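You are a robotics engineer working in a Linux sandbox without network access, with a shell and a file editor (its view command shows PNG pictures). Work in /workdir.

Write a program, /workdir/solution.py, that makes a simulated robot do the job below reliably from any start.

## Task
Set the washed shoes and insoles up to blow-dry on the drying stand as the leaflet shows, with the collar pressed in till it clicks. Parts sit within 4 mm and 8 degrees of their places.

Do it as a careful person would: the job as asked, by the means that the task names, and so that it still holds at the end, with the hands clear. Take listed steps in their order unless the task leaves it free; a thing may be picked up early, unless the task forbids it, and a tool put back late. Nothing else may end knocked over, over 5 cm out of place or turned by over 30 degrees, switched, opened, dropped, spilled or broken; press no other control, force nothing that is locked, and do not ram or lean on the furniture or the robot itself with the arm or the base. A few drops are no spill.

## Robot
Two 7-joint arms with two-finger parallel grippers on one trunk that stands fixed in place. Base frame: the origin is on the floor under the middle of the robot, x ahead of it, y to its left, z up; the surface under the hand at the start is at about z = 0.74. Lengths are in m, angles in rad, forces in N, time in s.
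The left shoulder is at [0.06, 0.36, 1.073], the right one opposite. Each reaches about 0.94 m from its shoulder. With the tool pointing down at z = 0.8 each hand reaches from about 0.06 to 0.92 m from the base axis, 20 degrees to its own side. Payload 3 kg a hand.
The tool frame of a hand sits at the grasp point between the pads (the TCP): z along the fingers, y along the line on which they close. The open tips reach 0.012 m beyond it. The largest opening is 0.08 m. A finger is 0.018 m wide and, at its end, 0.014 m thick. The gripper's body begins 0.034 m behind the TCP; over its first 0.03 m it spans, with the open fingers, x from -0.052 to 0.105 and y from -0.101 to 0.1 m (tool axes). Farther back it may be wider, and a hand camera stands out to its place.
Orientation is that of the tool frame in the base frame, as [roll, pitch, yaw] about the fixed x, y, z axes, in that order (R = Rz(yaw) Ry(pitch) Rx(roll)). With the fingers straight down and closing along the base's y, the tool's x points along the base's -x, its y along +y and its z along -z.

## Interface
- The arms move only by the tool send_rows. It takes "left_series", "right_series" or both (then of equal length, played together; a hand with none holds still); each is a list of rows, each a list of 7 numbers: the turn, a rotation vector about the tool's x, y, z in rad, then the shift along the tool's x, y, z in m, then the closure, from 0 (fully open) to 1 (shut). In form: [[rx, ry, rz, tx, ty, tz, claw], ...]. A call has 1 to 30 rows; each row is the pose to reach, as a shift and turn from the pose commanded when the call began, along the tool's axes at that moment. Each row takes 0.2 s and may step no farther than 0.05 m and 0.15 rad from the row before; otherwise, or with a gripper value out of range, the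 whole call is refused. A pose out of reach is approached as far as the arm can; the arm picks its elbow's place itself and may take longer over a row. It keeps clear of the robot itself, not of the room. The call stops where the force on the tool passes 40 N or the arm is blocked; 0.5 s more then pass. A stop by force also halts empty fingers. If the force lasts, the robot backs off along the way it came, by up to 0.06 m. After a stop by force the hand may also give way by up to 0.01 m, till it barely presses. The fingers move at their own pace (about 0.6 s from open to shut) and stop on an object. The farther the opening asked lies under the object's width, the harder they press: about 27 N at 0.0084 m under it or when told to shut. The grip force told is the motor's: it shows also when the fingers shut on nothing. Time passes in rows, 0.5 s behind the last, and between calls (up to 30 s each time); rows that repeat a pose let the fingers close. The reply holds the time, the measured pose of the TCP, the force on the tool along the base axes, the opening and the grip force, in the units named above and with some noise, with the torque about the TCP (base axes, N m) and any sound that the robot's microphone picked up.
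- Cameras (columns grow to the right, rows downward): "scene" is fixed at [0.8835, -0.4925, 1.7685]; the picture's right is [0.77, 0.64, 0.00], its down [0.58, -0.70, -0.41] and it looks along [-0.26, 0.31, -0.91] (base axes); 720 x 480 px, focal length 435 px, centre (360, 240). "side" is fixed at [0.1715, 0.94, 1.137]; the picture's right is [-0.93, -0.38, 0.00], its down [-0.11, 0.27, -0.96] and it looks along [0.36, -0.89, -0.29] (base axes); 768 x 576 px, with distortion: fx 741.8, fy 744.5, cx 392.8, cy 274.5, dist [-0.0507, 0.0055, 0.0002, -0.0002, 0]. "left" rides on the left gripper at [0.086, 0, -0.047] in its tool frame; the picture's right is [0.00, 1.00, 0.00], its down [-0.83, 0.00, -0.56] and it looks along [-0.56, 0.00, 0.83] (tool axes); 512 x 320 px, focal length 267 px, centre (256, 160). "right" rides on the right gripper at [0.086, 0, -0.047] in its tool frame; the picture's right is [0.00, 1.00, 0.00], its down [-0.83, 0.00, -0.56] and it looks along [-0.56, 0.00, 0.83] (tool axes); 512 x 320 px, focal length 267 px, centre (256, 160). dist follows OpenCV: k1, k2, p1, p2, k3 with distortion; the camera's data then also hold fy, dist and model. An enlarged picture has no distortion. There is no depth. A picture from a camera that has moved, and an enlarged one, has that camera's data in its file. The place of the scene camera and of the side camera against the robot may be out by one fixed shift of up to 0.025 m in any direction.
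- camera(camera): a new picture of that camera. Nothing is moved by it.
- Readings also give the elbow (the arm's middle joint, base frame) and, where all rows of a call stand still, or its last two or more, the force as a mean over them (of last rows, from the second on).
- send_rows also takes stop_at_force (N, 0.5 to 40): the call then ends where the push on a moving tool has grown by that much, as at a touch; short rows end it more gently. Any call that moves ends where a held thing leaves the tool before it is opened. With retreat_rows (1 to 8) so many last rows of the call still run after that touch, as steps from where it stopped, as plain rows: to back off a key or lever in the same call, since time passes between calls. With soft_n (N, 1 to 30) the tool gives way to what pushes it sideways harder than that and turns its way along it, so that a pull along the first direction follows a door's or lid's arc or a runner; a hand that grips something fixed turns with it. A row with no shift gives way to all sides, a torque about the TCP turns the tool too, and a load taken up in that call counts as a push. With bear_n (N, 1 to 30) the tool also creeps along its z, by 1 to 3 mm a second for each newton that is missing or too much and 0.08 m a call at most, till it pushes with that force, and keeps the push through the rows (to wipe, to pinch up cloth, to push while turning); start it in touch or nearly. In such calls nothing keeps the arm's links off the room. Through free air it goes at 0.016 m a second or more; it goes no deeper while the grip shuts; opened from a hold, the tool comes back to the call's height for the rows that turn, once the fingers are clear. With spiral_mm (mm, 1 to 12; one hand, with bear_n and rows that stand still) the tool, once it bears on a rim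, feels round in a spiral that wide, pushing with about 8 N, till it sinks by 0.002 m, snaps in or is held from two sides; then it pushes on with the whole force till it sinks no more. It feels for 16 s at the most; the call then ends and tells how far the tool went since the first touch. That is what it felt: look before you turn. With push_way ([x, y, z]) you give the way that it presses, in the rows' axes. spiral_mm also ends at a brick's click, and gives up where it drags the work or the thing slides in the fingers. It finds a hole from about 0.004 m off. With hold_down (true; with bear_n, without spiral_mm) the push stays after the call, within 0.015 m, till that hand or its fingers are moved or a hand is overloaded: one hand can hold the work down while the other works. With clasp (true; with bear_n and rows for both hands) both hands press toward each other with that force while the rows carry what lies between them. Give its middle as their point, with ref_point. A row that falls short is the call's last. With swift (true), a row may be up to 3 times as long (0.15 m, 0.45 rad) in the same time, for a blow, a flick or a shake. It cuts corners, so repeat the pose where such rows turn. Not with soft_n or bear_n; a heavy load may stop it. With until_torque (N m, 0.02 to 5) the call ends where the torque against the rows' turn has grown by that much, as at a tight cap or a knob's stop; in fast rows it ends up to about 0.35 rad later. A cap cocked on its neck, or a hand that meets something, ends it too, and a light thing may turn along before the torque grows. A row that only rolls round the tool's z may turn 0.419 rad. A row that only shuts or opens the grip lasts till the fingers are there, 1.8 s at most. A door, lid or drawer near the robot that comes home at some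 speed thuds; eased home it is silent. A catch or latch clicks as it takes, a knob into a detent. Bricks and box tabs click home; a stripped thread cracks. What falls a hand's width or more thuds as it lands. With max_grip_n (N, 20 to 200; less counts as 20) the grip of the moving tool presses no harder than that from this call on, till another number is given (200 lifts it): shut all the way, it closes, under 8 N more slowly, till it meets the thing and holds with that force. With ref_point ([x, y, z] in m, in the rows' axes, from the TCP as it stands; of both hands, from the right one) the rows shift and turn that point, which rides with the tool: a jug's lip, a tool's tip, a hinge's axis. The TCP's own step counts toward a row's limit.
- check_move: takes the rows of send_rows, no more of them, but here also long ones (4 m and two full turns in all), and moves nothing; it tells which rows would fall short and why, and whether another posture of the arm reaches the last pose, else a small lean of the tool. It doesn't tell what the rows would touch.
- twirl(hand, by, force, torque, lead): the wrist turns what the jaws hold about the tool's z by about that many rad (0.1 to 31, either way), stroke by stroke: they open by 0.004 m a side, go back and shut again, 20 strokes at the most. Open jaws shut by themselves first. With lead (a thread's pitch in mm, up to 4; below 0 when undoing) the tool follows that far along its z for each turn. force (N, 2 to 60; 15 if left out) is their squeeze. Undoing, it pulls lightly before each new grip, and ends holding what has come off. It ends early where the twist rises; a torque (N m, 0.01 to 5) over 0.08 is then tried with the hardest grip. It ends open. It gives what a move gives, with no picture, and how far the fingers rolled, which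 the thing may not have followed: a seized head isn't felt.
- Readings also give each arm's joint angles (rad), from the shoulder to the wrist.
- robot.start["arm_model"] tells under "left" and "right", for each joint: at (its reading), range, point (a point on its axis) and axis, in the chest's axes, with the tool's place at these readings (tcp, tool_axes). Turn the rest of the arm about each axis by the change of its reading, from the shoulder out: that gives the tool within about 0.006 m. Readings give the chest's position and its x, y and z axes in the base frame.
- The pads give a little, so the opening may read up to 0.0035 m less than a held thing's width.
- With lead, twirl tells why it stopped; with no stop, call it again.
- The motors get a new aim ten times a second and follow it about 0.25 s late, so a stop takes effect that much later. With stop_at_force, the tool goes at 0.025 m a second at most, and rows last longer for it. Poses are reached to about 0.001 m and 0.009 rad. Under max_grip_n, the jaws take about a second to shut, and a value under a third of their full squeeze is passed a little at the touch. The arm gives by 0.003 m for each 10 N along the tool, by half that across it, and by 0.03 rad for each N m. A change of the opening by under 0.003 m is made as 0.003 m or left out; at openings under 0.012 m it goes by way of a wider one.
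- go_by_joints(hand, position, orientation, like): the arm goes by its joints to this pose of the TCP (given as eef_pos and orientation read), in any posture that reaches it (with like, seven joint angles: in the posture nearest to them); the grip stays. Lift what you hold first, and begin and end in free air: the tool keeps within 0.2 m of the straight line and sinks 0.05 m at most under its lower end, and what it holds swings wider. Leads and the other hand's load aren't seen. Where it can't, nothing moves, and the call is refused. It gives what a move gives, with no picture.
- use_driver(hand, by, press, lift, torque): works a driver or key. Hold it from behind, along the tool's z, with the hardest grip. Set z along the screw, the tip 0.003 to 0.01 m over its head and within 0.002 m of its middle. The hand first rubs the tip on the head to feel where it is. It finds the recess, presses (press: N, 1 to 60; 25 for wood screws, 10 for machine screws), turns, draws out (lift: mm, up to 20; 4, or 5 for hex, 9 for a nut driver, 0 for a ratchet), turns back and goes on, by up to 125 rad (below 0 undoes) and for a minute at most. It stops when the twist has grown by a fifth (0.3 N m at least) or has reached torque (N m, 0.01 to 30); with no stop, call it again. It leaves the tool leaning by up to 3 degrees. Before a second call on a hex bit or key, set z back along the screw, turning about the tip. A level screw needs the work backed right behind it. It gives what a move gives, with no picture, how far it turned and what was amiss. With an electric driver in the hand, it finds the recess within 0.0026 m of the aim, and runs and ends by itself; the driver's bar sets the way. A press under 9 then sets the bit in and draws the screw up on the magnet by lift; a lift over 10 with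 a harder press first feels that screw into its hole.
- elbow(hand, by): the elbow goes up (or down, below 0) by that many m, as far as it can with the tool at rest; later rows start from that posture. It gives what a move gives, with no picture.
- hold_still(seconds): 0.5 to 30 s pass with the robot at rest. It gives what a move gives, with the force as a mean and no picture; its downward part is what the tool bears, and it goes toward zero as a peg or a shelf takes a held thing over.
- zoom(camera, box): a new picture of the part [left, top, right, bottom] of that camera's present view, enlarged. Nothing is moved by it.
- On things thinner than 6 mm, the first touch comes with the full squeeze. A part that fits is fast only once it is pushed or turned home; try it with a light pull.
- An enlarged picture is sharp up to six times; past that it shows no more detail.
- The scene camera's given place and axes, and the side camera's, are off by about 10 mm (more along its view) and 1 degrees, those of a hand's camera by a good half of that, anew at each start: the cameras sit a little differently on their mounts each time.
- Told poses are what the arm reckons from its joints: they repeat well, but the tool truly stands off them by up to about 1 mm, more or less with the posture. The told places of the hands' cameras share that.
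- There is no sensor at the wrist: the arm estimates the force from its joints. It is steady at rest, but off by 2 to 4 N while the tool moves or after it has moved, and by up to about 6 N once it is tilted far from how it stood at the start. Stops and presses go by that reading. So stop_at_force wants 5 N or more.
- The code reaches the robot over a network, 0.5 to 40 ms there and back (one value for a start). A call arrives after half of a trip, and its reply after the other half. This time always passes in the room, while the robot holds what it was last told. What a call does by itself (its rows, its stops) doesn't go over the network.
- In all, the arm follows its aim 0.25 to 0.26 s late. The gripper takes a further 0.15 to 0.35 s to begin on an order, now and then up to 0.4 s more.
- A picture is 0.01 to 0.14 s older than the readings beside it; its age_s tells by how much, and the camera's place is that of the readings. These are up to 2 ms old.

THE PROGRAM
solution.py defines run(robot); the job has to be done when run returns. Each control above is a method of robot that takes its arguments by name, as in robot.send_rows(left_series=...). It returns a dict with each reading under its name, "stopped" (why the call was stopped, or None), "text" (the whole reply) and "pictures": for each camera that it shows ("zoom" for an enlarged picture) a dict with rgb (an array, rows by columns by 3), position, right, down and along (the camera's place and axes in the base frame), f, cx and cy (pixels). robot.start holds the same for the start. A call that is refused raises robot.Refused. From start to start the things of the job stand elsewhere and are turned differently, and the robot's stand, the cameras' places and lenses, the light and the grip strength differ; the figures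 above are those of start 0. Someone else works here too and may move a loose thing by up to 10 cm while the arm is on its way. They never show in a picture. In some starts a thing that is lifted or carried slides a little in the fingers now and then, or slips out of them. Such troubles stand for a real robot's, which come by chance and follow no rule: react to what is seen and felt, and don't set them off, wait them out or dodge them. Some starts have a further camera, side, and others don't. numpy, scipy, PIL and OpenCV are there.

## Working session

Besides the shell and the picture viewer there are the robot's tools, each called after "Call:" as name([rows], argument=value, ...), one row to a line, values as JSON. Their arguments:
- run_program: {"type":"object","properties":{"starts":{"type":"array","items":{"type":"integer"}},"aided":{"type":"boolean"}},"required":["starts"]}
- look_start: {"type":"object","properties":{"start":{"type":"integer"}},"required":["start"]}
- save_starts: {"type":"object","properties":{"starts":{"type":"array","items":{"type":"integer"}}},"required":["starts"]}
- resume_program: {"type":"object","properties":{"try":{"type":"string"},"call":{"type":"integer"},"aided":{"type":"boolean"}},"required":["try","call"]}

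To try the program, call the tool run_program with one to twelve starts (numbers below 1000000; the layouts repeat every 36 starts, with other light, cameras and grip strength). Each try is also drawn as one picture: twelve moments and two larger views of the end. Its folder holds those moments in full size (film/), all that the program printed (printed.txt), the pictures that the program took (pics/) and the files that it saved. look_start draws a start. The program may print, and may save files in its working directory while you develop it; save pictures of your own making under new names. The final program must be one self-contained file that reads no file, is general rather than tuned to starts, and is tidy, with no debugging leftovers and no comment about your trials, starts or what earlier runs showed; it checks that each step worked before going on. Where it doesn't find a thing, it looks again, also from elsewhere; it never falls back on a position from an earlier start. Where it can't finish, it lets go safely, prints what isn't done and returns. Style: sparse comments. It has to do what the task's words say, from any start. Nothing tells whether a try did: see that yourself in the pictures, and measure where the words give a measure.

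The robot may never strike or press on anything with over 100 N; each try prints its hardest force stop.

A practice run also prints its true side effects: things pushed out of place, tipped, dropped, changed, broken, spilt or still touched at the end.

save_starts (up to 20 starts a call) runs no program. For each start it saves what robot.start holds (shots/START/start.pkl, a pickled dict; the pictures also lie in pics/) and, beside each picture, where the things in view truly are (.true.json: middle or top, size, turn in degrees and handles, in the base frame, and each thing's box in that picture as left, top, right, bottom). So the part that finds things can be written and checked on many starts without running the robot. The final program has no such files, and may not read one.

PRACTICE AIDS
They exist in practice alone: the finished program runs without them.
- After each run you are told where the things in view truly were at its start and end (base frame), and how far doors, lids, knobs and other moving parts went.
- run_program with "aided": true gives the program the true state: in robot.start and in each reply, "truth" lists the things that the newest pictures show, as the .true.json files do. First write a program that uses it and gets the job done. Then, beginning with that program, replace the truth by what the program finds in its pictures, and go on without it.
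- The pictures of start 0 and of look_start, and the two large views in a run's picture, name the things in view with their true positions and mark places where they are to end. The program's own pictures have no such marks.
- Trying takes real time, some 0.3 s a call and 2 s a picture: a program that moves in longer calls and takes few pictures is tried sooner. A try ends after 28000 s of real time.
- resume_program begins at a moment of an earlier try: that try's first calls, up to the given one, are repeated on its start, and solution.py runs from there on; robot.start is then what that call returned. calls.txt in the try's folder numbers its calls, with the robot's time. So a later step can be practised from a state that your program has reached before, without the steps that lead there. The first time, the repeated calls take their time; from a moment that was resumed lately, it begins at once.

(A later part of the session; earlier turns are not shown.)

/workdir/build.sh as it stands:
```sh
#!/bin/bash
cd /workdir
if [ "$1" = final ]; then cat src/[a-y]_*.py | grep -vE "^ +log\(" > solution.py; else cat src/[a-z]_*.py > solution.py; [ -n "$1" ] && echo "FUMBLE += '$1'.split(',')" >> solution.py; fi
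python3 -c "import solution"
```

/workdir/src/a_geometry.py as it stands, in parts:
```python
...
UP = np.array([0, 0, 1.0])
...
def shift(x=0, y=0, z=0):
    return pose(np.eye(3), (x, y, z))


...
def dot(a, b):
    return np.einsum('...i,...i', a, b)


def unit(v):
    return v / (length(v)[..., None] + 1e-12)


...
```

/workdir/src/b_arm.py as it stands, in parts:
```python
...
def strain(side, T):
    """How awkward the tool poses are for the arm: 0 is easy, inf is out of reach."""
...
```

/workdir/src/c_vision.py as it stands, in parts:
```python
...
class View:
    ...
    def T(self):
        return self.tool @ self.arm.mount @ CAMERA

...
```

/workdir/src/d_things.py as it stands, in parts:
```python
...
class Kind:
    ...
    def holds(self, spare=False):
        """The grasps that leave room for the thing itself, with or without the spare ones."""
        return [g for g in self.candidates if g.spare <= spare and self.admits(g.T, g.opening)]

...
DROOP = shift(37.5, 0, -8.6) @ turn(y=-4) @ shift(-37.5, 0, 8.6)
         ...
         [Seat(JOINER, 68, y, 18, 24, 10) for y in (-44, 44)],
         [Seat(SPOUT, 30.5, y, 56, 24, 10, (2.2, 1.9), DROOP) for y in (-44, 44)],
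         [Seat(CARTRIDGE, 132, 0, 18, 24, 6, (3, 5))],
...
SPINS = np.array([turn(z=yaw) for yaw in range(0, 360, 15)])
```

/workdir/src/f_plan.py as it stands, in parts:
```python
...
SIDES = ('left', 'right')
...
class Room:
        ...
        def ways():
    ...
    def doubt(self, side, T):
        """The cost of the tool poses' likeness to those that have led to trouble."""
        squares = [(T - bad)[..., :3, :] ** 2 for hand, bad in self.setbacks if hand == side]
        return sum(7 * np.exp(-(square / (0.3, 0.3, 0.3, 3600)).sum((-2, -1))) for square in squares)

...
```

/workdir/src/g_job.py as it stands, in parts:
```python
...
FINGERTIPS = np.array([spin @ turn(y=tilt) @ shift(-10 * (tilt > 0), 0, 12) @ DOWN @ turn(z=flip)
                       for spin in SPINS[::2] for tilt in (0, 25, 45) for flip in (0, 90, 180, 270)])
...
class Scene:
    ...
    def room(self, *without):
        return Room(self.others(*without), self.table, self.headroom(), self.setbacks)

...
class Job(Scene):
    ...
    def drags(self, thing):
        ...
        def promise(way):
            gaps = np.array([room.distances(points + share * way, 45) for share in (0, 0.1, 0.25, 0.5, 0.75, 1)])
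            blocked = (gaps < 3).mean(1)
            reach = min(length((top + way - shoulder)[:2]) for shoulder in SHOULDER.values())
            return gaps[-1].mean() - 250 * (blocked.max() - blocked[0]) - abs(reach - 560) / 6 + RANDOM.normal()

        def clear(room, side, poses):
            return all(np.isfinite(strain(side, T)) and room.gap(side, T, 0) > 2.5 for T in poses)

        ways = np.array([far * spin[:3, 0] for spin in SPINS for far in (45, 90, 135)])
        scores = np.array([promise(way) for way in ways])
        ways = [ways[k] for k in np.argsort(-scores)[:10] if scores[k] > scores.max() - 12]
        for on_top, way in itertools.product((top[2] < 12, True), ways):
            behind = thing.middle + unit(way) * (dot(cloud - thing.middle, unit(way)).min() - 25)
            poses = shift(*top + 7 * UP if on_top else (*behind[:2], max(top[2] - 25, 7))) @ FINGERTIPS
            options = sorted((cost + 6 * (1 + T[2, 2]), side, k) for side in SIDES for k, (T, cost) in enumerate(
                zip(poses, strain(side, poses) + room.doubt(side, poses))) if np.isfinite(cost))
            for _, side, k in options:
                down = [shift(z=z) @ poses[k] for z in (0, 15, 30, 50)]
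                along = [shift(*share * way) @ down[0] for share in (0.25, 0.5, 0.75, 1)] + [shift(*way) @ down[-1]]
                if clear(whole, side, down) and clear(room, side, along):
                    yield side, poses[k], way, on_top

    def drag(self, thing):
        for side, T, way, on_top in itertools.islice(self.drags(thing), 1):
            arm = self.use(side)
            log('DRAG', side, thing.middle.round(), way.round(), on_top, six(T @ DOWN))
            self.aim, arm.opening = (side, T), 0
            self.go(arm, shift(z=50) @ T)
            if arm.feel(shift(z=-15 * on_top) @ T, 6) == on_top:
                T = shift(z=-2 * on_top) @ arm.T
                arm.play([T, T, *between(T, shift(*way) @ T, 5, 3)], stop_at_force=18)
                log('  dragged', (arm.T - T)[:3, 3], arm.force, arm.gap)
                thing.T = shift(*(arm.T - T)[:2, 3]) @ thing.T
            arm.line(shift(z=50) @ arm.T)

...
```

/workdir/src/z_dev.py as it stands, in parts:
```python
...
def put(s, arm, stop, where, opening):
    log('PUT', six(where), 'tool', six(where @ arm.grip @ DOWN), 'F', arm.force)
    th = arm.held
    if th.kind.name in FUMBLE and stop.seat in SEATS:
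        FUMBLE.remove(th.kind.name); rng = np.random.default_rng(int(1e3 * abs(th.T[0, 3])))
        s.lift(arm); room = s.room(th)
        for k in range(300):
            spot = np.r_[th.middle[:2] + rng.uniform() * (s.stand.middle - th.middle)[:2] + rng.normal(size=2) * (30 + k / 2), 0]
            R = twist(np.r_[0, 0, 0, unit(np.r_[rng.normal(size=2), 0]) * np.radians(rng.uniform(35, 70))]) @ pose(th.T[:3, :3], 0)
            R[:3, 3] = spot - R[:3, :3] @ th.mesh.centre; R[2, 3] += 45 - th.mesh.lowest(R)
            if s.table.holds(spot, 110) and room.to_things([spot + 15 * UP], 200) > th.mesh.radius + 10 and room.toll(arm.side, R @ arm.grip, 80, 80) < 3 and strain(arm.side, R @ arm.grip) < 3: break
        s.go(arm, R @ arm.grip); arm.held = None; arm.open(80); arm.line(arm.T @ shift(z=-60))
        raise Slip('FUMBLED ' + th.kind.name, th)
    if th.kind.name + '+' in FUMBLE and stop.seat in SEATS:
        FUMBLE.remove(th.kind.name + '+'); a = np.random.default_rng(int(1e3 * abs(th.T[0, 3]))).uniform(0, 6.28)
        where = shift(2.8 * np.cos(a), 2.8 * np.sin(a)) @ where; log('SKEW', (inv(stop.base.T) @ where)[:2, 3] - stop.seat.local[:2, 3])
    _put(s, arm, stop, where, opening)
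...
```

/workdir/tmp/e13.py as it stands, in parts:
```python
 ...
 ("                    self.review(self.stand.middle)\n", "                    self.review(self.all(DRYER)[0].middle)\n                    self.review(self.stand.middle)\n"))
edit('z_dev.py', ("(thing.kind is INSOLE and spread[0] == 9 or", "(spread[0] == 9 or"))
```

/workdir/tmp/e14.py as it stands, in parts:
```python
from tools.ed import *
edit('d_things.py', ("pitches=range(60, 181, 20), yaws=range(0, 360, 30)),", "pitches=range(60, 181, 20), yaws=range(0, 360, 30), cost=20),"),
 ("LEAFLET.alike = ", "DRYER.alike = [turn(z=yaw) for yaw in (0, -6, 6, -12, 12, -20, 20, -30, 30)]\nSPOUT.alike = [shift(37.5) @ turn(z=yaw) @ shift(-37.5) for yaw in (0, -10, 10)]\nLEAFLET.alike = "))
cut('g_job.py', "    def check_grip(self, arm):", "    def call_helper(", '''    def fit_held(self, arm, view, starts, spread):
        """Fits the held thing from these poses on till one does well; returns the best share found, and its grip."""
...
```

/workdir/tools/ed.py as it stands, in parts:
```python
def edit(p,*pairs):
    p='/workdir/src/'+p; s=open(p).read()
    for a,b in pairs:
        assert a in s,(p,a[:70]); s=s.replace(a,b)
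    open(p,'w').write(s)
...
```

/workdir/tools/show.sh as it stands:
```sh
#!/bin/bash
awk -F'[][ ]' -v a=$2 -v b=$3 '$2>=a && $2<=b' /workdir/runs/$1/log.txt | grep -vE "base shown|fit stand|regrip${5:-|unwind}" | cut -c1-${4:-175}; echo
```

```bash
cd /workdir; for d in runs/052_* runs/057_*; do echo "$(basename $d) $(grep -E 'END spout' $d/log.txt | sed 's/.*END spout//' | tr '\n' ' ') $(grep -E 'TRUE spout' $d/log.txt | cut -d']' -f2- | sed 's/TRUE spout//' | tr '\n' ' ')"; done; grep -n "TAKE.*spout" runs/057_start124/log.txt | tail -2; tools/show.sh 057_start124 680 770 170 | grep -v "FLIP"
```

```text
052_start109  [1.1 2.4]  [2.8 1.7]    [-3.   2.  -2.5] -1.0 4   [-3.6  2.1 -2.5] -1.0 4 
052_start110  [0.6 1.7]  [1.9 1.6]    [-2.6  0.5 -2.5] 1.0 4   [-2.7  1.5 -2.5] -1.0 4 
052_start112  [0.8 0.7]  [1.7 1.6]    [-3.   1.4 -2.5] 0.0 4   [-3.4  1.5 -2.5] -2.0 4 
052_start113  [2.1 2.5]  [2.3 2.3]    [-2.4  2.3 -2.5] -3.0 4   [-2.   2.3 -2.5] -2.0 4 
052_start114  [1.4 1.3]  [1.4 1.3]    [-2.5  0.3 -2.5] -1.0 4   [-1.5  1.3 -2.5] -1.0 4 
052_start115  [1.1 0.9]  [1.1 0.4]    [-2.7 -0.1 -2.5] 0.0 4   [-2.7 -0.  -2.5] -1.0 4 
052_start116  [0.8 1. ]  [0.9 1.1]    [-2.2  0.4 -2.5] -1.0 4   [-3.1 -0.6 -2.5] 0.0 4 
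052_start117  [2.  0.6]  [2.1 1.4]    [-3.   0.2 -2.5] 1.0 4   [-3.5  0.2 -2.5] 0.0 4 
052_start118  [1.1 1.3]  [0.6 1.7]    [-2.7 -0.3 -2.5] 0.0 4   [-3.2 -0.2 -2.5] 0.0 4 
052_start119  [1.6 1.6]  [1.6 1.5]    [-3.  -1.3 -2.5] 2.0 4   [-2.9 -1.8 -2.5] 1.0 4 
052_start120  [1.9 1.6]  [0.7 0.5]    [-3.   0.9 -2.5] -2.0 4   [-2.7  0.1 -2.5] 0.0 4 
052_start122  [1.4 1. ]  [1.3 1.5]    [-2.2 -0.8 -2.5] 0.0 4   [-3.5  1.3 -2.5] -2.0 4 
057_start121  [0.7 0.7]  [1.2 1.9]    [-2.5  0.6 -2.5] 0.0 4   [-2.8  1.3 -2.5] -2.0 4 
057_start123  [0.9 0.5]  [1.5 2.3]    [-3.6 -0.1 -2.5] 0.0 4   [-2.8  1.1 -2.5] -2.0 4 
057_start124  [0.5 0.8]  [0.5 0.8]    [-3.3  0.4 -2.5] 0.0 4   [-2.8 -0.2 -2.5] 1.0 4 
057_start125  [1.8 2.4]  [1.4 2. ]    [-2.6  1.9 -2.5] -2.0 4   [-1.7  1.1 -2.5] -2.0 4 
057_start126  [0.8 1.7]  [0.4 1.1]    [-3.  -0.  -2.5] -1.0 4   [-3.3  0.  -2.5] 0.0 4 
057_start127  [1.  1.7]  [0.9 0.5]    [-2.3  0.1 -2.5] -1.0 4   [-2.4 -0.9 -2.5] 0.0 4 
057_start128  [1. 1.]  [0.9 1.2]    [-2.9  0.8 -2.5] -1.0 4   [-3.4 -0.  -2.5] -1.0 4 
057_start129  [0.6 1.4]  [1.  1.5]    [-2.5 -0.4 -2.5] 1.0 4   [-2.9  0.7 -2.5] -1.0 4 
057_start130  [0.8 0.8]  [1.3 1.1]    [-3.2  1.  -2.5] -1.0 4   [-2.1  1.  -2.5] -1.0 4 
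057_start131  [0.8 1.1]  [0.8 0.6]    [-3.5  0.2 -2.5] 0.0 4   [-3.   0.2 -2.5] 0.0 4 
057_start144  [1.2 1.7]  [0.8 0.8]    [-2.5 -1.2 -2.5] 2.0 4   [-2.  -0.9 -2.5] 1.0 4 
057_start147  [1.8 2.3]  [2.  1.9]    [-2.6  2.7 -2.5] -2.0 4   [-2.6  1.7 -2.5] -2.0 4 
378:[702 987s] TAKE right spout grasp [17.  0. 47.  0.  0.  0.] opening 40 tool [602.5 -66.  102.4  -0.8  -4.9 171.9]
395:[723 1011s] TAKE right spout grasp [17.  0. 47.  0.  0.  0.] opening 40 tool [ 594.6 -151.1  102.1    0.    -4.1  177.7]
[680 958s]   rows {'bear_n': 8} F [-2.  -2.9  7.3] gap 0.0555 STOP  []
[680 958s] put: left 1.0
[681 960s]   open right 67.5 -> gap 67.5 F [-0.1 -1.1  1.1] q [ 0.36  0.2   0.15  2.31 -0.02  0.65  0.27]
[684 962s]  fit dryer 1 q 0.84 [ 510.5 -101.5   46.6   -0.     1.8  173.8] moved 0.3 1.2
[684 962s] placed [-0.2  0.3 -0.   0.   0.  -1.2] [0.7 1.2] truth-est [0.  0.3 0.1] tilt 2/2
[693 974s]  fit shoe 2 q 0.88 [706.9 -73.7  12.   -0.    0.  175.1] moved 1.4 1.3
[693 974s]  fit insole 2 q 0.87 [ 695.6 -218.9   12.    -3.5   -0.   174.9] moved 2.2 1.8
[693 974s]  fit spout 3 q 0.87 [ 608.7 -152.2   54.4    0.6   -4.   177.5] moved 1.1 2.1
[693 974s]  fit spout 3 q 0.89 [616.2 -69.7  53.1   3.7  -3.4 171.3] moved 3.9 5.0
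[693 974s]  fit collar 3 q 0.94 [ 511.2 -100.9   34.     0.    -0.    10.1] moved 0.3 0.0
[693 974s]  fit dryer 3 q 0.89 [ 511.4 -101.1   47.1   -0.1    2.1  174.1] moved 0.6 0.3
[693 974s]  fit shoe 2 q 0.82 [ 699.5 -160.7   12.    -0.     0.   174.9] moved 0.4 0.2
[702 987s]  fit shoe 3 q 0.89 [705.3 -73.9  12.   -0.    0.  175.2] moved 1.2 0.1
[702 987s]  fit insole 3 q 0.89 [711.9 -16.3  12.    4.8  -0.  175. ] moved 2.1 1.1
[702 987s]  fit insole 3 q 0.91 [ 694.2 -219.2   12.    -3.    -0.   174.9] moved 1.1 0.5
[702 987s]  fit spout 3 q 0.89 [ 608.5 -151.6   54.     0.    -4.1  177.7] moved 0.7 0.6
[702 987s]  fit spout 3 q 0.89 [615.3 -67.2  54.1  -0.8  -4.9 171.9] moved 2.6 4.7
[702 987s]  fit collar 2 q 0.96 [ 510.4 -100.8   34.     0.    -0.    10.1] moved 0.4 0.0
[702 987s]  fit shoe 3 q 0.76 [ 698.3 -160.7   12.    -0.     0.   175.4] moved 0.8 0.5
[702 987s] plan spout 12.4 1 Stop
[702 987s] TAKE right spout grasp [17.  0. 47.  0.  0.  0.] opening 40 tool [602.5 -66.  102.4  -0.8  -4.9 171.9]
[704 992s]  fit spout 1 q 1.00 [615.7 -67.5  54.1  -0.8  -4.9 172. ] moved 0.5 0.2
[706 993s]  fit spout 1 q 1.00 [615.9 -67.4  54.1  -0.8  -4.9 172. ] moved 0.3 0.0
[711 1000s]   open right 0 -> gap 20.6 F [ 0.3 -1.4  0. ] q [ 0.48  0.55  0.    1.91  0.09  0.75 -2.58]
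[712 1000s]  grip spout q 1.00 delta [ 0.1 -0.1 -0.4 -0.2 -1.   0. ]
[712 1000s] PUT [615.8 -65.9  56.   -0.    0.  175.1] tool [598.7 -64.6 102.3  -0.2   1.  175.1] F [ 0.3 -1.4  0. ]
[718 1005s]   rows {'stop_at_force': 7} F [ 0.3 -1.3  0.8] gap 0.0206 STOP stopped in row 2 (right hand): FORCE []
[718 1005s] touch: left 1.5
[719 1007s]   rows {'bear_n': 10} F [-0.8 -1.   9.8] gap 0.0206 STOP  []
[719 1007s] put: left 0.9
[720 1009s]   open right 32.6 -> gap 32.5 F [ 0.4 -2.3 -0.4] q [ 0.55  0.52 -0.05  1.98  0.03  0.63 -2.58]
[723 1011s]  fit spout 1 q 0.98 [616.6 -66.2  53.4  -0.   -4.  175.4] moved 0.7 0.3
[723 1011s] placed [-0.7 -0.   0.   0.  -0.   0.3] [0.7 0.3] truth-est [-0.4  0.7  0.2] tilt 4/4
[723 1011s] plan spout 12.4 1 Stop
[723 1011s] TAKE right spout grasp [17.  0. 47.  0.  0.  0.] opening 40 tool [ 594.6 -151.1  102.1    0.    -4.1  177.7]
[725 1014s]  fit spout 1 q 0.98 [ 608.8 -151.5   54.     0.    -4.1  178.4] moved 0.7 0.7
[727 1015s]  fit spout 1 q 1.00 [ 608.9 -151.4   54.     0.    -4.1  178.3] moved 0.1 0.1
[733 1023s]   open right 0 -> gap 20.7 F [ 0.3 -0.7  1.4] q [ 0.42  0.46 -0.05  2.07  0.08  0.68 -2.81]
[734 1023s]  grip spout q 1.00 delta [-0.4 -0.1 -0.6 -0.2 -1.4  0.2]
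[734 1023s] PUT [ 607.9 -153.8   56.    -0.     0.   175.1] tool [ 591.4 -152.5  101.4   -0.2    1.4  175.3] F [ 0.3 -0.7  1.4]
[744 1031s] touch: left 0.6
[745 1033s]   rows {'bear_n': 10} F [-0.1 -1.   9.8] gap 0.0206 STOP  []
[745 1033s] put: left 0.0
[746 1035s]   open right 32.6 -> gap 32.5 F [-0.5 -0.5  0. ] q [ 0.45  0.42 -0.08  2.16  0.05  0.54 -2.72]
[749 1037s]  fit spout 1 q 0.98 [ 609.2 -153.7   53.4   -0.    -4.   176.1] moved 0.6 0.9
[749 1037s] placed [-0.6  0.1  0.   0.1 -0.   0.9] [0.6 0.9] truth-est [0.2 0.1 0.2] tilt 4/4
[760 1054s]  fit shoe 2 q 0.83 [707.  -73.7  12.   -0.    0.  175.1] moved 1.4 0.2
[760 1054s]  fit insole 2 q 0.86 [ 695.3 -218.7   12.    -3.8   -0.   175.1] moved 0.6 0.7
[760 1054s]  fit spout 3 q 0.88 [ 608.9 -153.5   53.6    0.    -4.4  175.9] moved 0.9 0.4
[760 1054s]  fit spout 2 q 0.88 [616.8 -66.4  53.8  -0.2  -4.3 175. ] moved 0.8 0.6
[760 1054s]  fit collar 3 q 0.95 [ 511.3 -101.1   34.     0.    -0.    10.2] moved 0.6 0.0
[760 1054s]  fit dryer 3 q 0.91 [ 511.7 -101.3   47.1   -0.     2.6  174.1] moved 0.4 0.6
[760 1054s]  fit shoe 2 q 0.84 [ 699.3 -160.7   12.    -0.     0.   174.8] moved 1.5 0.1
[769 1067s]  fit shoe 3 q 0.90 [705.2 -74.   12.   -0.    0.  175. ] moved 1.5 0.1
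[769 1067s]  fit insole 3 q 0.97 [711.9 -16.4  12.    4.7  -0.  175. ] moved 0.0 0.1
[769 1067s]  fit insole 3 q 0.93 [ 693.8 -219.    12.    -3.7   -0.   175. ] moved 1.0 0.1
[769 1067s]  fit spout 3 q 0.88 [ 608.6 -153.3   53.7   -0.3   -4.3  175.8] moved 0.6 0.4
[769 1067s]  fit spout 3 q 0.88 [615.9 -66.   53.9  -0.2  -4.7 175.3] moved 1.0 0.6
[769 1067s]  fit collar 2 q 0.92 [ 510.4 -101.    34.     0.    -0.    10.1] moved 0.6 0.0
[769 1067s]  fit shoe 3 q 0.81 [ 697.9 -160.8   12.    -0.     0.   175.1] moved 1.4 0.4
```

```bash
cd /workdir; cat > tmp/e1.py <<'E'
from tools.ed import *
cut('g_job.py','        ways = np.array([far * spin','    def drag(self, thing):',
'''        ways = np.array([far * spin[:3, 0] for spin in SPINS for far in (45, 90, 135)])
        promises = np.array([promise(way) for way in ways])
        rolling = thing.kind.round * abs(np.cross(thing.T[:3, 2], unit(ways))[:, 2])
        for on_top in (False, True) if top[2] > 12 else (True,):
            scores = promises - 60 * on_top * rolling
            for way in [ways[k] for k in np.argsort(-scores)[:10] if scores[k] > scores.max() - 12]:
                behind = thing.middle + unit(way) * (dot(cloud - thing.middle, unit(way)).min() - 25)
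                poses = shift(*top + 7 * UP if on_top else (*behind[:2], max(top[2] - 25, 7))) @ FINGERTIPS
                costs = np.array([strain(side, poses) + room.doubt(side, poses) + 6 * poses[:, 2, 2] for side in SIDES])
                for hand, k in sorted(np.argwhere(np.isfinite(costs)).tolist(), key=lambda at: costs[tuple(at)]):
                    down = [shift(z=z) @ poses[k] for z in (0, 15, 30, 50)]
                    along = [shift(*share * way) @ down[0] for share in (0.25, 0.5, 0.75, 1)] + [shift(*way) @ down[-1]]
                    if clear(whole, SIDES[hand], down) and clear(room, SIDES[hand], along):
                        yield SIDES[hand], poses[k], way, on_top

''')
edit('d_things.py',('(2.2, 1.9), DROOP','(2.2, 1.6), DROOP'))
edit('z_dev.py',('if s.table.holds(spot, 110) and','if s.table.holds(spot, 110) and spot[0] < 830 and'))
E
./py tmp/e1.py; ./build.sh; sed -i "s/for run,n,kind in (.*/for run,n,kind in (('061_start124',545,JOINER),('060_start124',640,JOINER),('060_start116',468,INSOLE),('060_start116',290,INSOLE)):/" tmp/t1.py; ./py tmp/t1.py; ./build.sh shoe,spout,joiner,cartridge,collar,dryer
```

```text
[(array([   0.,    0.,   31.,   90.,    0., -180.]), 80), (array([   0.,   -4.,   31.,   90.,    0., -180.]), 80), (array([  0.,   0.,  31., -90.,   0.,   0.]), 80), (array([  0.,  -4.,  31., -90.,   0.,   0.]), 80)]
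061_start124 545 [815.  39.  15.]
  plan inf 0 0.3
  drag ('left', array([817.2,  38.5,  51.3,  25. ,   0. , -90. ]), array([-117.,   67.,    0.]), True)
   1.1
061_start124 545 [ 981. -351.   15.]
  plan inf 0 0.1
  drag None
   0.3
060_start124 640 [862. -34.  14.]
  plan inf 0 0.1
  drag ('right', array([ 861.2,  -34.9,   51.5,    0. ,   45. , -120. ]), array([  -0., -135.,    0.]), True)
   1.0
060_start116 468 [618. 211.  48.]
  plan inf 0 1.1
  drag ('left', array([ 618.3,  205.1,   80.9,    0. ,   25. , -120. ]), array([ 0., 90.,  0.]), True)
   14.5
060_start116 290 [322. 405.   2.]
  plan inf 0 0.1
  drag ('left', array([321.3, 405.2,  26.5,   0. ,  45. ,   0. ]), array([130.,  35.,   0.]), True)
   0.2
```

```bash
cd /workdir; grep -E "fit joiner|find joiner" runs/061_start124/log.txt | awk -F'[][ ]' '$2>540 && $2<700' | tail -12 | cut -c1-140; tools/show.sh 061_start124 552 565 200 | grep -v "fit\|FLIP"; ls runs/061_start124/pics | sed -n '150,200p' | tr '\n' ' '; grep -nE "^ *(55[6-9]|56[0-3]) " runs/061_start124/calls.txt | cut -c1-200
```

```text
[542 809s] find joiner 1.73 [ 956.9 -331.2   14.7  -90.2   14.2 -129.7]
[574 873s] find joiner 1.57 [ 786.6   54.6   14.8  -90.3   18.5 -123. ]
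[586 893s] find joiner 1.57 [ 786.9   54.2   14.1  -90.    20.  -123.4]
[598 912s]  fit joiner 2 q 0.76 [ 786.9   54.9   14.4  -89.9   16.8 -123.3] moved 0.7 3.3
[615 950s] find joiner 1.66 [ 785.6   55.4   14.4  -90.3   21.8 -123.7]
[623 963s] find joiner 1.45 [ 785.3   55.2   14.1  -89.9   25.2 -123.3]
[634 981s]  fit joiner 2 q 0.72 [ 784.9   56.2   14.4  -89.9   26.1 -123. ] moved 1.1 0.9
[651 1019s] find joiner 1.64 [ 784.1   55.7   14.6  -90.1   21.6 -122.8]
[659 1032s] find joiner 1.48 [ 783.6   55.7   14.4  -89.9   23.7 -122.6]
[671 1051s]  fit joiner 2 q 0.78 [ 783.6   56.4   14.6  -90.2   23.8 -122.6] moved 0.7 0.3
[688 1089s] find joiner 1.65 [ 783.7   56.2   14.9  -90.6   19.7 -123.2]
[697 1102s] find joiner 1.5 [ 783.5   56.    14.4  -89.9   21.1 -122.5]
[552 824s] plan joiner inf 0 []
[557 840s] DRAG left [815.  39.  15.] [-130.   35.    0.] True [817.2  38.5  51.3  25.    0.  -90. ]
[561 850s]   rows {'stop_at_force': 6} F [-0.3 -2.2  0.3] gap 0.0 STOP stopped in row 17 (left hand): FORCE []
[562 857s]   dragged [-130.6   34.5    0.2] [ 0.3 -2.4 -2.2] 0.0
[563 858s] MISHAP there is no way to bring the joiner to its place

1168_right.png 1171_right.json 1171_right.png 1175_right.json 1175_right.png 1182_right.json 1182_right.png 1186_right.json 1186_right.png 1188_right.json 1188_right.png 1192_right.json 1192_right.png 1194_right.json 1194_right.png 1197_right.json 1197_right.png 119_left.json 119_left.png 1200_right.json 1200_right.png 1203_right.json 1203_right.png 1207_right.json 1207_right.png 1214_right.json 1214_right.png 1218_right.json 1218_right.png 1220_right.json 1220_right.png 1225_right.json 1225_right.png 1227_right.json 1227_right.png 1230_right.json 1230_right.png 1233_right.json 1233_right.png 1236_right.json 1236_right.png 1240_right.json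 1240_right.png 1247_right.json 1247_right.png 1251_right.json 1251_right.png 1253_right.json 1253_right.png 1257_right.json 1257_right.png 556:556 837.8 s send_rows
557:557 839.7 s send_rows
558:558 842.9 s send_rows
559:559 845.4 s send_rows
560:560 846.6 s send_rows
561:561 850.4 s send_rows
562:562 856.8 s send_rows
563:563 857.9 s send_rows
```

```bash
cd /workdir; cat > tmp/e1.py <<'E'
from tools.ed import *
cut('g_job.py','        ways = np.array([far * spin','    def drag(self, thing):',
'''        ways = np.array([far * spin[:3, 0] for spin in SPINS for far in (45, 90, 135)])
        scores = np.array([promise(way) for way in ways])
        ways = [ways[k] for k in np.argsort(-scores)[:10] if scores[k] > scores.max() - 12]
        for on_top, way in itertools.product((False, True) if top[2] > 12 else (True,), ways):
            behind = thing.middle + unit(way) * (dot(cloud - thing.middle, unit(way)).min() - 25)
            poses = shift(*(top + 7 * UP if on_top else (*behind[:2], max(top[2] - 25, 7)))) @ FINGERTIPS
            costs = np.array([strain(side, poses) + room.doubt(side, poses) + 6 * poses[:, 2, 2] for side in SIDES])
            for hand, k in sorted(np.argwhere(np.isfinite(costs)).tolist(), key=lambda at: costs[tuple(at)]):
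                down = [shift(z=z) @ poses[k] for z in (0, 15, 30, 50)]
                along = [shift(*share * way) @ down[0] for share in (0.25, 0.5, 0.75, 1)] + [shift(*way) @ down[-1]]
                if clear(whole, SIDES[hand], down) and clear(room, SIDES[hand], along):
                    yield SIDES[hand], poses[k], way, on_top

''')
E
./py tmp/e1.py; ./build.sh; ./py tmp/t1.py; ./build.sh shoe,spout,joiner,cartridge,collar,dryer; cp -r src bak/src13
```

```text
[(array([   0.,    0.,   31.,   90.,    0., -180.]), 80), (array([   0.,   -4.,   31.,   90.,    0., -180.]), 80), (array([  0.,   0.,  31., -90.,   0.,   0.]), 80), (array([  0.,  -4.,  31., -90.,   0.,   0.]), 80)]
061_start124 545 [815.  39.  15.]
  plan inf 0 0.2
  drag ('left', array([817.2,  38.5,  51.3,  25. ,   0. , -90. ]), array([-130.,   35.,    0.]), True)
   1.0
061_start124 545 [ 981. -351.   15.]
  plan inf 0 0.1
  drag None
   0.3
060_start124 640 [862. -34.  14.]
  plan inf 0 0.1
  drag ('right', array([ 861.2,  -34.9,   51.5,    0. ,   45. , -120. ]), array([  -0., -135.,    0.]), True)
   1.0
060_start116 468 [618. 211.  48.]
  plan inf 0 1.1
  drag ('left', array([ 618.3,  205.1,   80.9,    0. ,   25. , -120. ]), array([ 0., 90.,  0.]), True)
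   13.9
060_start116 290 [322. 405.   2.]
  plan inf 0 0.0
  drag ('left', array([321.3, 405.2,  26.5,   0. ,  45. ,   0. ]), array([130.,  35.,   0.]), True)
   0.2
```

Call:
run_program(starts=[145,146,148,149,150,151,152,153], aided=true)

```text
start 145: the program ran to its end; ended at 1562 s after 1056 calls; force stops 0; side effects: none; picture: runs/062_start145/film.png
truly, at the start (base frame, m): drying stand middle [0.676, -0.043, 0.761], turned -94.0 degrees; washed green shoe middle [0.442, 0.276, 0.774], turned 86.0 degrees; washed insole middle [0.764, 0.294, 0.782], turned -93.0 degrees; pipe joiner middle [0.627, -0.291, 0.771], turned 7.0 degrees; air spout middle [0.588, -0.534, 0.768], turned -28.0 degrees; washed green shoe middle [0.639, 0.277, 0.774], turned -63.0 degrees; washed insole middle [0.804, 0.292, 0.782], turned -93.0 degrees; pipe joiner middle [0.45, -0.309, 0.771], turned 118.0 degrees; air spout middle [0.467, -0.064, 0.768], turned 178.0 degrees; scent cartridge middle [0.538, -0.296, 0.751], turned 53.0 degrees; travel hair dryer middle [0.765, -0.454, 0.761], turned 96.0 degrees; dryer collar middle [0.591, -0.429, 0.76], turned -85.0 degrees; wooden dryer holder middle [0.738, -0.29, 0.758], turned -90.0 degrees; wooden insole holder middle [0.785, 0.293, 0.76], turned -93.0 degrees
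truly, at the end (base frame, m): drying stand middle [0.676, -0.043, 0.761], turned -94.0 degrees; washed green shoe middle [0.637, 0.019, 0.786], turned -94.0 degrees; washed insole middle [0.576, 0.022, 0.784], turned -94.0 degrees; pipe joiner middle [0.628, -0.108, 0.789], turned -148.0 degrees; air spout middle [0.718, -0.074, 0.822], turned -93.0 degrees; washed green shoe middle [0.723, 0.013, 0.786], turned -93.0 degrees; washed insole middle [0.78, 0.011, 0.784], turned -94.0 degrees; pipe joiner middle [0.717, -0.113, 0.789], turned 143.0 degrees; air spout middle [0.632, -0.068, 0.822], turned -95.0 degrees; scent cartridge middle [0.668, -0.176, 0.769], turned 86.0 degrees; travel hair dryer middle [0.666, -0.219, 0.855], turned -93.0 degrees; dryer collar middle [0.668, -0.175, 0.794], turned -110.0 degrees
All parts are in place.
sho 1.2/0/0 sho 1.0/1/0 ins 2.6/0/5 ins 2.2/0/5 joi 0.2/0/2 joi 1.6/0/3 spo 4.1/-1/4 spo 3.4/1/4 car 1.3/0/0 col 0.4/0/0 dry 2.2/1/2
real 1039 robot 1562 calls 1055 q3 0.89

start 146: the program ran to its end; ended at 1874 s after 1262 calls; force stops 1, the hardest at 40 N; side effects: none; picture: runs/062_start146/film.png
truly, at the start (base frame, m): drying stand middle [0.727, -0.035, 0.761], turned -91.0 degrees; washed green shoe middle [0.507, 0.276, 0.774], turned -135.0 degrees; washed insole middle [0.816, 0.253, 0.782], turned -89.0 degrees; pipe joiner middle [0.454, -0.32, 0.771], turned -40.0 degrees; air spout middle [0.638, -0.35, 0.768], turned 144.0 degrees; washed green shoe middle [0.697, 0.286, 0.774], turned -69.0 degrees; washed insole middle [0.856, 0.254, 0.782], turned -89.0 degrees; pipe joiner middle [0.542, 0.037, 0.771], turned 123.0 degrees; air spout middle [0.887, -0.466, 0.768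], turned 172.0 degrees; scent cartridge middle [0.638, -0.456, 0.751], turned -72.0 degrees; travel hair dryer middle [0.847, -0.333, 0.817], turned -82.0 degrees; dryer collar middle [0.516, -0.164, 0.76], turned -56.0 degrees; wooden insole holder middle [0.838, 0.253, 0.76], turned -89.0 degrees
truly, at the end (base frame, m): drying stand middle [0.727, -0.035, 0.761], turned -91.0 degrees; washed green shoe middle [0.684, 0.027, 0.786], turned -90.0 degrees; washed insole middle [0.829, 0.025, 0.784], turned -91.0 degrees; pipe joiner middle [0.771, -0.103, 0.789], turned -35.0 degrees; air spout middle [0.684, -0.062, 0.822], turned -91.0 degrees; washed green shoe middle [0.773, 0.023, 0.786], turned -91.0 degrees; washed insole middle [0.624, 0.025, 0.784], turned -91.0 degrees; pipe joiner middle [0.683, -0.102, 0.789], turned -169.0 degrees; air spout middle [0.771, -0.063, 0.822], turned -90.0 degrees; scent cartridge middle [0.726, -0.167, 0.769], turned -91.0 degrees; travel hair dryer middle [0.724, -0.211, 0.855], turned -92.0 degrees; dryer collar middle [0.726, -0.167, 0.794], turned 123.0 degrees
All parts are in place.
sho 1.6/1/0 sho 1.7/0/0 ins 2.8/0/4 ins 1.7/0/3 joi 0.9/0/3 joi 0.9/0/3 spo 3.8/0/4 spo 3.8/1/4 car 0.9/0/0 col 0.8/0/0 dry 2.0/-1/2
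real 1150 robot 1874 calls 1261 q3 0.90

start 148: the program ran to its end; ended at 1477 s after 1024 calls; force stops 0; side effects: none; picture: runs/062_start148/film.png
truly, at the start (base frame, m): drying stand middle [0.749, -0.039, 0.761], turned -81.0 degrees; washed green shoe middle [0.601, 0.28, 0.774], turned 116.0 degrees; washed insole middle [0.822, 0.296, 0.782], turned -91.0 degrees; pipe joiner middle [0.551, -0.071, 0.771], turned -138.0 degrees; air spout middle [0.654, -0.336, 0.768], turned -71.0 degrees; washed green shoe middle [0.75, 0.288, 0.774], turned -84.0 degrees; washed insole middle [0.862, 0.295, 0.782], turned -91.0 degrees; pipe joiner middle [0.55, -0.388, 0.771], turned 38.0 degrees; air spout middle [0.736, -0.327, 0.768], turned -112.0 degrees; scent cartridge middle [0.436, -0.193, 0.751], turned 66.0 degrees; travel hair dryer middle [0.903, -0.373, 0.761], turned 73.0 degrees; dryer collar middle [0.755, -0.499, 0.76], turned -135.0 degrees; wooden insole holder middle [0.843, 0.295, 0.76], turned -91.0 degrees
truly, at the end (base frame, m): drying stand middle [0.749, -0.039, 0.761], turned -81.0 degrees; washed green shoe middle [0.697, 0.013, 0.786], turned -81.0 degrees; washed insole middle [0.839, 0.036, 0.784], turned -81.0 degrees; pipe joiner middle [0.803, -0.099, 0.789], turned -137.0 degrees; air spout middle [0.711, -0.073, 0.822], turned -82.0 degrees; washed green shoe middle [0.783, 0.028, 0.786], turned -81.0 degrees; washed insole middle [0.637, 0.003, 0.784], turned -81.0 degrees; pipe joiner middle [0.717, -0.112, 0.789], turned -160.0 degrees; air spout middle [0.797, -0.06, 0.822], turned -81.0 degrees; scent cartridge middle [0.77, -0.171, 0.769], turned 99.0 degrees; travel hair dryer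 middle [0.776, -0.214, 0.855], turned -82.0 degrees; dryer collar middle [0.77, -0.17, 0.794], turned -115.0 degrees
All parts are in place.
sho 1.0/0/0 sho 1.8/0/0 ins 2.3/0/5 ins 1.8/0/5 joi 1.8/0/3 joi 0.9/0/3 spo 4.2/-1/4 spo 3.7/0/4 car 1.7/0/0 col 1.1/0/0 dry 2.4/-1/2
real 945 robot 1477 calls 1023 q3 0.96

start 149: the program ran to its end; ended at 1845 s after 1409 calls; force stops 0; side effects: none; picture: runs/062_start149/film.png
truly, at the start (base frame, m): drying stand middle [0.733, 0.126, 0.761], turned -89.0 degrees; washed green shoe middle [0.466, 0.356, 0.774], turned 3.0 degrees; washed insole middle [0.827, 0.415, 0.782], turned -88.0 degrees; pipe joiner middle [0.643, -0.151, 0.771], turned 50.0 degrees; air spout middle [0.783, -0.276, 0.768], turned 114.0 degrees; washed green shoe middle [0.718, 0.459, 0.774], turned -95.0 degrees; washed insole middle [0.867, 0.416, 0.782], turned -88.0 degrees; pipe joiner middle [0.648, -0.268, 0.771], turned -163.0 degrees; air spout middle [0.749, -0.113, 0.768], turned -89.0 degrees; scent cartridge middle [0.572, -0.117, 0.751], turned -109.0 degrees; travel hair dryer middle [0.975, -0.281, 0.762], turned -34.0 degrees; dryer collar middle [0.566, -0.322, 0.76], turned -137.0 degrees; wooden dryer holder middle [0.838, -0.14, 0.758], turned -90.0 degrees; wooden insole holder middle [0.848, 0.416, 0.76], turned -88.0 degrees
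truly, at the end (base frame, m): drying stand middle [0.733, 0.126, 0.761], turned -89.0 degrees; washed green shoe middle [0.777, 0.187, 0.786], turned -89.0 degrees; washed insole middle [0.836, 0.187, 0.784], turned -89.0 degrees; pipe joiner middle [0.691, 0.058, 0.789], turned 68.0 degrees; air spout middle [0.779, 0.098, 0.822], turned -90.0 degrees; washed green shoe middle [0.689, 0.186, 0.786], turned -88.0 degrees; washed insole middle [0.629, 0.183, 0.784], turned -89.0 degrees; pipe joiner middle [0.779, 0.059, 0.789], turned -160.0 degrees; air spout middle [0.69, 0.097, 0.822], turned -90.0 degrees; scent cartridge middle [0.736, -0.007, 0.769], turned -90.0 degrees; travel hair dryer middle [0.736, -0.051, 0.855], turned -89.0 degrees; dryer collar middle [0.735, -0.006, 0.794], turned -169.0 degrees
All parts are in place.
sho 1.6/1/0 sho 1.3/0/0 ins 2.0/0/5 ins 1.6/0/4 joi 1.2/0/2 joi 0.9/0/2 spo 3.5/-1/4 spo 3.5/-1/4 car 1.0/-1/0 col 0.4/0/0 dry 2.3/0/2
real 1125 robot 1845 calls 1408 q3 0.74

start 150: the program ran to its end; ended at 2682 s after 1920 calls; force stops 1, the hardest at 40 N; side effects: none; picture: runs/062_start150/film.png
truly, at the start (base frame, m): drying stand middle [0.788, 0.129, 0.761], turned -90.0 degrees; washed green shoe middle [0.615, 0.445, 0.774], turned 117.0 degrees; washed insole middle [0.844, 0.432, 0.782], turned -93.0 degrees; pipe joiner middle [0.701, -0.4, 0.771], turned -39.0 degrees; air spout middle [0.629, -0.154, 0.768], turned 37.0 degrees; washed green shoe middle [0.755, 0.418, 0.774], turned -97.0 degrees; washed insole middle [0.884, 0.43, 0.782], turned -93.0 degrees; pipe joiner middle [0.498, -0.044, 0.771], turned -168.0 degrees; air spout middle [0.789, -0.318, 0.768], turned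 -76.0 degrees; scent cartridge middle [0.588, -0.27, 0.751], turned 68.0 degrees; travel hair dryer middle [0.774, -0.105, 0.762], turned 14.0 degrees; dryer collar middle [0.705, -0.27, 0.76], turned -88.0 degrees; wooden dryer holder middle [0.816, -0.136, 0.758], turned -86.0 degrees
truly, at the end (base frame, m): drying stand middle [0.793, 0.14, 0.761], turned -93.0 degrees; washed green shoe middle [0.753, 0.2, 0.786], turned -92.0 degrees; washed insole middle [0.897, 0.197, 0.784], turned -93.0 degrees; pipe joiner middle [0.834, 0.07, 0.789], turned 121.0 degrees; air spout middle [0.748, 0.114, 0.822], turned -93.0 degrees; washed green shoe middle [0.838, 0.197, 0.786], turned -92.0 degrees; washed insole middle [0.693, 0.204, 0.784], turned -93.0 degrees; pipe joiner middle [0.747, 0.074, 0.789], turned 99.0 degrees; air spout middle [0.835, 0.11, 0.822], turned -92.0 degrees; scent cartridge middle [0.787, 0.007, 0.769], turned 87.0 degrees; travel hair dryer middle [0.786, -0.037, 0.855], turned -92.0 degrees; dryer collar middle [0.787, 0.008, 0.794], turned 13.0 degrees
All parts are in place.
sho 1.7/1/0 sho 1.9/1/0 ins 1.1/0/3 ins 2.0/0/3 joi 0.8/0/3 joi 0.3/0/3 spo 3.8/0/4 spo 3.8/1/4 car 1.0/0/0 col 0.4/0/0 dry 2.5/1/2
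real 1584 robot 2682 calls 1919 q3 0.79

start 151: the program ran to its end; ended at 1690 s after 1169 calls; force stops 0; side effects: none; picture: runs/062_start151/film.png
truly, at the start (base frame, m): drying stand middle [0.753, 0.018, 0.761], turned -91.0 degrees; washed green shoe middle [0.477, 0.273, 0.774], turned 11.0 degrees; washed insole middle [0.869, 0.342, 0.782], turned -85.0 degrees; pipe joiner middle [0.691, -0.467, 0.771], turned 16.0 degrees; air spout middle [0.7, -0.256, 0.768], turned -118.0 degrees; washed green shoe middle [0.674, 0.375, 0.774], turned 54.0 degrees; washed insole middle [0.908, 0.345, 0.782], turned -85.0 degrees; pipe joiner middle [0.56, -0.288, 0.771], turned 100.0 degrees; air spout middle [0.702, -0.346, 0.768], turned -177.0 degrees; scent cartridge middle [0.853, -0.436, 0.751], turned 152.0 degrees; travel hair dryer middle [0.842, -0.311, 0.761], turned 37.0 degrees; dryer collar middle [0.461, -0.159, 0.76], turned -56.0 degrees; wooden dryer holder middle [0.839, -0.239, 0.758], turned -90.0 degrees
truly, at the end (base frame, m): drying stand middle [0.753, 0.018, 0.761], turned -91.0 degrees; washed green shoe middle [0.799, 0.078, 0.786], turned -91.0 degrees; washed insole middle [0.854, 0.076, 0.784], turned -91.0 degrees; pipe joiner middle [0.708, -0.048, 0.789], turned -59.0 degrees; air spout middle [0.797, -0.01, 0.822], turned -92.0 degrees; washed green shoe middle [0.71, 0.08, 0.786], turned -92.0 degrees; washed insole middle [0.65, 0.081, 0.784], turned -91.0 degrees; pipe joiner middle [0.796, -0.05, 0.789], turned 122.0 degrees; air spout middle [0.708, -0.008, 0.822], turned -91.0 degrees; scent cartridge middle [0.75, -0.114, 0.769], turned -91.0 degrees; travel hair dryer middle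 [0.748, -0.158, 0.855], turned -92.0 degrees; dryer collar middle [0.75, -0.114, 0.794], turned -17.0 degrees
All parts are in place.
sho 1.8/-1/0 sho 2.0/0/0 ins 2.4/0/5 ins 3.1/0/5 joi 1.3/0/2 joi 1.6/0/3 spo 4.4/0/4 spo 4.7/-1/4 car 0.6/0/0 col 0.5/0/0 dry 1.5/-1/2
real 1053 robot 1690 calls 1168 q3 1.66

start 152: the program ran to its end; ended at 2230 s after 1630 calls; force stops 0; side effects: none; picture: runs/062_start152/film.png
truly, at the start (base frame, m): drying stand middle [0.554, 0.13, 0.761], turned -179.0 degrees; washed green shoe middle [0.357, 0.423, 0.774], turned 146.0 degrees; washed insole middle [0.73, 0.396, 0.782], turned -86.0 degrees; pipe joiner middle [0.509, -0.111, 0.771], turned 98.0 degrees; air spout middle [0.451, -0.227, 0.768], turned -11.0 degrees; washed green shoe middle [0.642, 0.39, 0.774], turned -92.0 degrees; washed insole middle [0.77, 0.398, 0.782], turned -86.0 degrees; pipe joiner middle [0.403, -0.12, 0.771], turned 88.0 degrees; air spout middle [0.588, -0.103, 0.768], turned -55.0 degrees; scent cartridge middle [0.56, -0.239, 0.751], turned -124.0 degrees; travel hair dryer middle [0.731, -0.196, 0.817], turned -102.0 degrees; dryer collar middle [0.673, -0.371, 0.76], turned -40.0 degrees; wooden insole holder middle [0.752, 0.397, 0.76], turned -86.0 degrees; wooden dryer holder middle [0.74, -0.152, 0.758], turned -102.0 degrees
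truly, at the end (base frame, m): drying stand middle [0.554, 0.13, 0.761], turned -179.0 degrees; washed green shoe middle [0.613, 0.174, 0.786], turned -179.0 degrees; washed insole middle [0.613, 0.235, 0.784], turned -179.0 degrees; pipe joiner middle [0.486, 0.172, 0.789], turned -66.0 degrees; air spout middle [0.528, 0.085, 0.822], turned -179.0 degrees; washed green shoe middle [0.616, 0.087, 0.786], turned -178.0 degrees; washed insole middle [0.618, 0.027, 0.784], turned -179.0 degrees; pipe joiner middle [0.488, 0.085, 0.789], turned 125.0 degrees; air spout middle [0.525, 0.173, 0.822], turned -179.0 degrees; scent cartridge middle [0.422, 0.127, 0.769], turned 1.0 degrees; travel hair dryer middle [0.731, -0.196, 0.817], turned -102.0 degrees; dryer collar middle [0.686, -0.571, 0.768], turned 89.0 degrees
Cannot go on: there is no way to bring the collar to its place
Not in place: collar, dryer
sho 1.9/0/0 sho 1.9/1/0 ins 1.7/0/5 ins 2.9/0/5 joi 1.5/0/2 joi 1.3/0/3 spo 3.8/0/4 spo 4.5/0/4 car 0.4/0/0 col 746.9/0/90 dry 478.5/77/2
real 1270 robot 2230 calls 1629 q3 0.66

start 153: the program ran to its end; ended at 1752 s after 1198 calls; force stops 1, the hardest at 40 N; side effects: none; picture: runs/062_start153/film.png
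truly, at the start (base frame, m): drying stand middle [0.623, 0.01, 0.761], turned -90.0 degrees; washed green shoe middle [0.513, 0.317, 0.774], turned -99.0 degrees; washed insole middle [0.72, 0.304, 0.782], turned -90.0 degrees; pipe joiner middle [0.744, -0.432, 0.771], turned 26.0 degrees; air spout middle [0.644, -0.254, 0.768], turned 92.0 degrees; washed green shoe middle [0.854, 0.365, 0.774], turned 97.0 degrees; washed insole middle [0.76, 0.303, 0.782], turned -90.0 degrees; pipe joiner middle [0.466, 0.051, 0.771], turned -46.0 degrees; air spout middle [0.434, -0.227, 0.768], turned -82.0 degrees; scent cartridge middle [0.59, -0.424, 0.751], turned 175.0 degrees; travel hair dryer middle [0.733, -0.319, 0.783], turned 127.0 degrees; dryer collar middle [0.518, -0.322, 0.76], turned 58.0 degrees; wooden insole holder middle [0.742, 0.304, 0.76], turned -90.0 degrees; leaflet middle [0.916, 0.015, 0.873], turned -87.0 degrees; wooden dryer holder middle [0.747, -0.249, 0.758], turned -90.0 degrees
truly, at the end (base frame, m): drying stand middle [0.628, 0.009, 0.761], turned -89.0 degrees; washed green shoe middle [0.671, 0.068, 0.786], turned -89.0 degrees; washed insole middle [0.524, 0.066, 0.784], turned -89.0 degrees; pipe joiner middle [0.585, -0.059, 0.789], turned 79.0 degrees; air spout middle [0.672, -0.019, 0.822], turned -87.0 degrees; washed green shoe middle [0.584, 0.068, 0.786], turned -89.0 degrees; washed insole middle [0.731, 0.071, 0.784], turned -89.0 degrees; pipe joiner middle [0.674, -0.058, 0.789], turned -59.0 degrees; air spout middle [0.585, -0.02, 0.822], turned -89.0 degrees; scent cartridge middle [0.63, -0.124, 0.769], turned -89.0 degrees; travel hair dryer middle [0.632, -0.168, 0.855], turned -89.0 degrees; dryer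 collar middle [0.63, -0.123, 0.794], turned 89.0 degrees
All parts are in place.
sho 1.6/0/0 sho 1.6/0/0 ins 1.7/0/3 ins 2.3/0/5 joi 0.8/0/3 joi 1.0/0/2 spo 3.5/0/4 spo 3.0/2/4 car 1.1/0/0 col 0.3/0/0 dry 2.8/0/2
real 1096 robot 1752 calls 1197 q3 0.71
```

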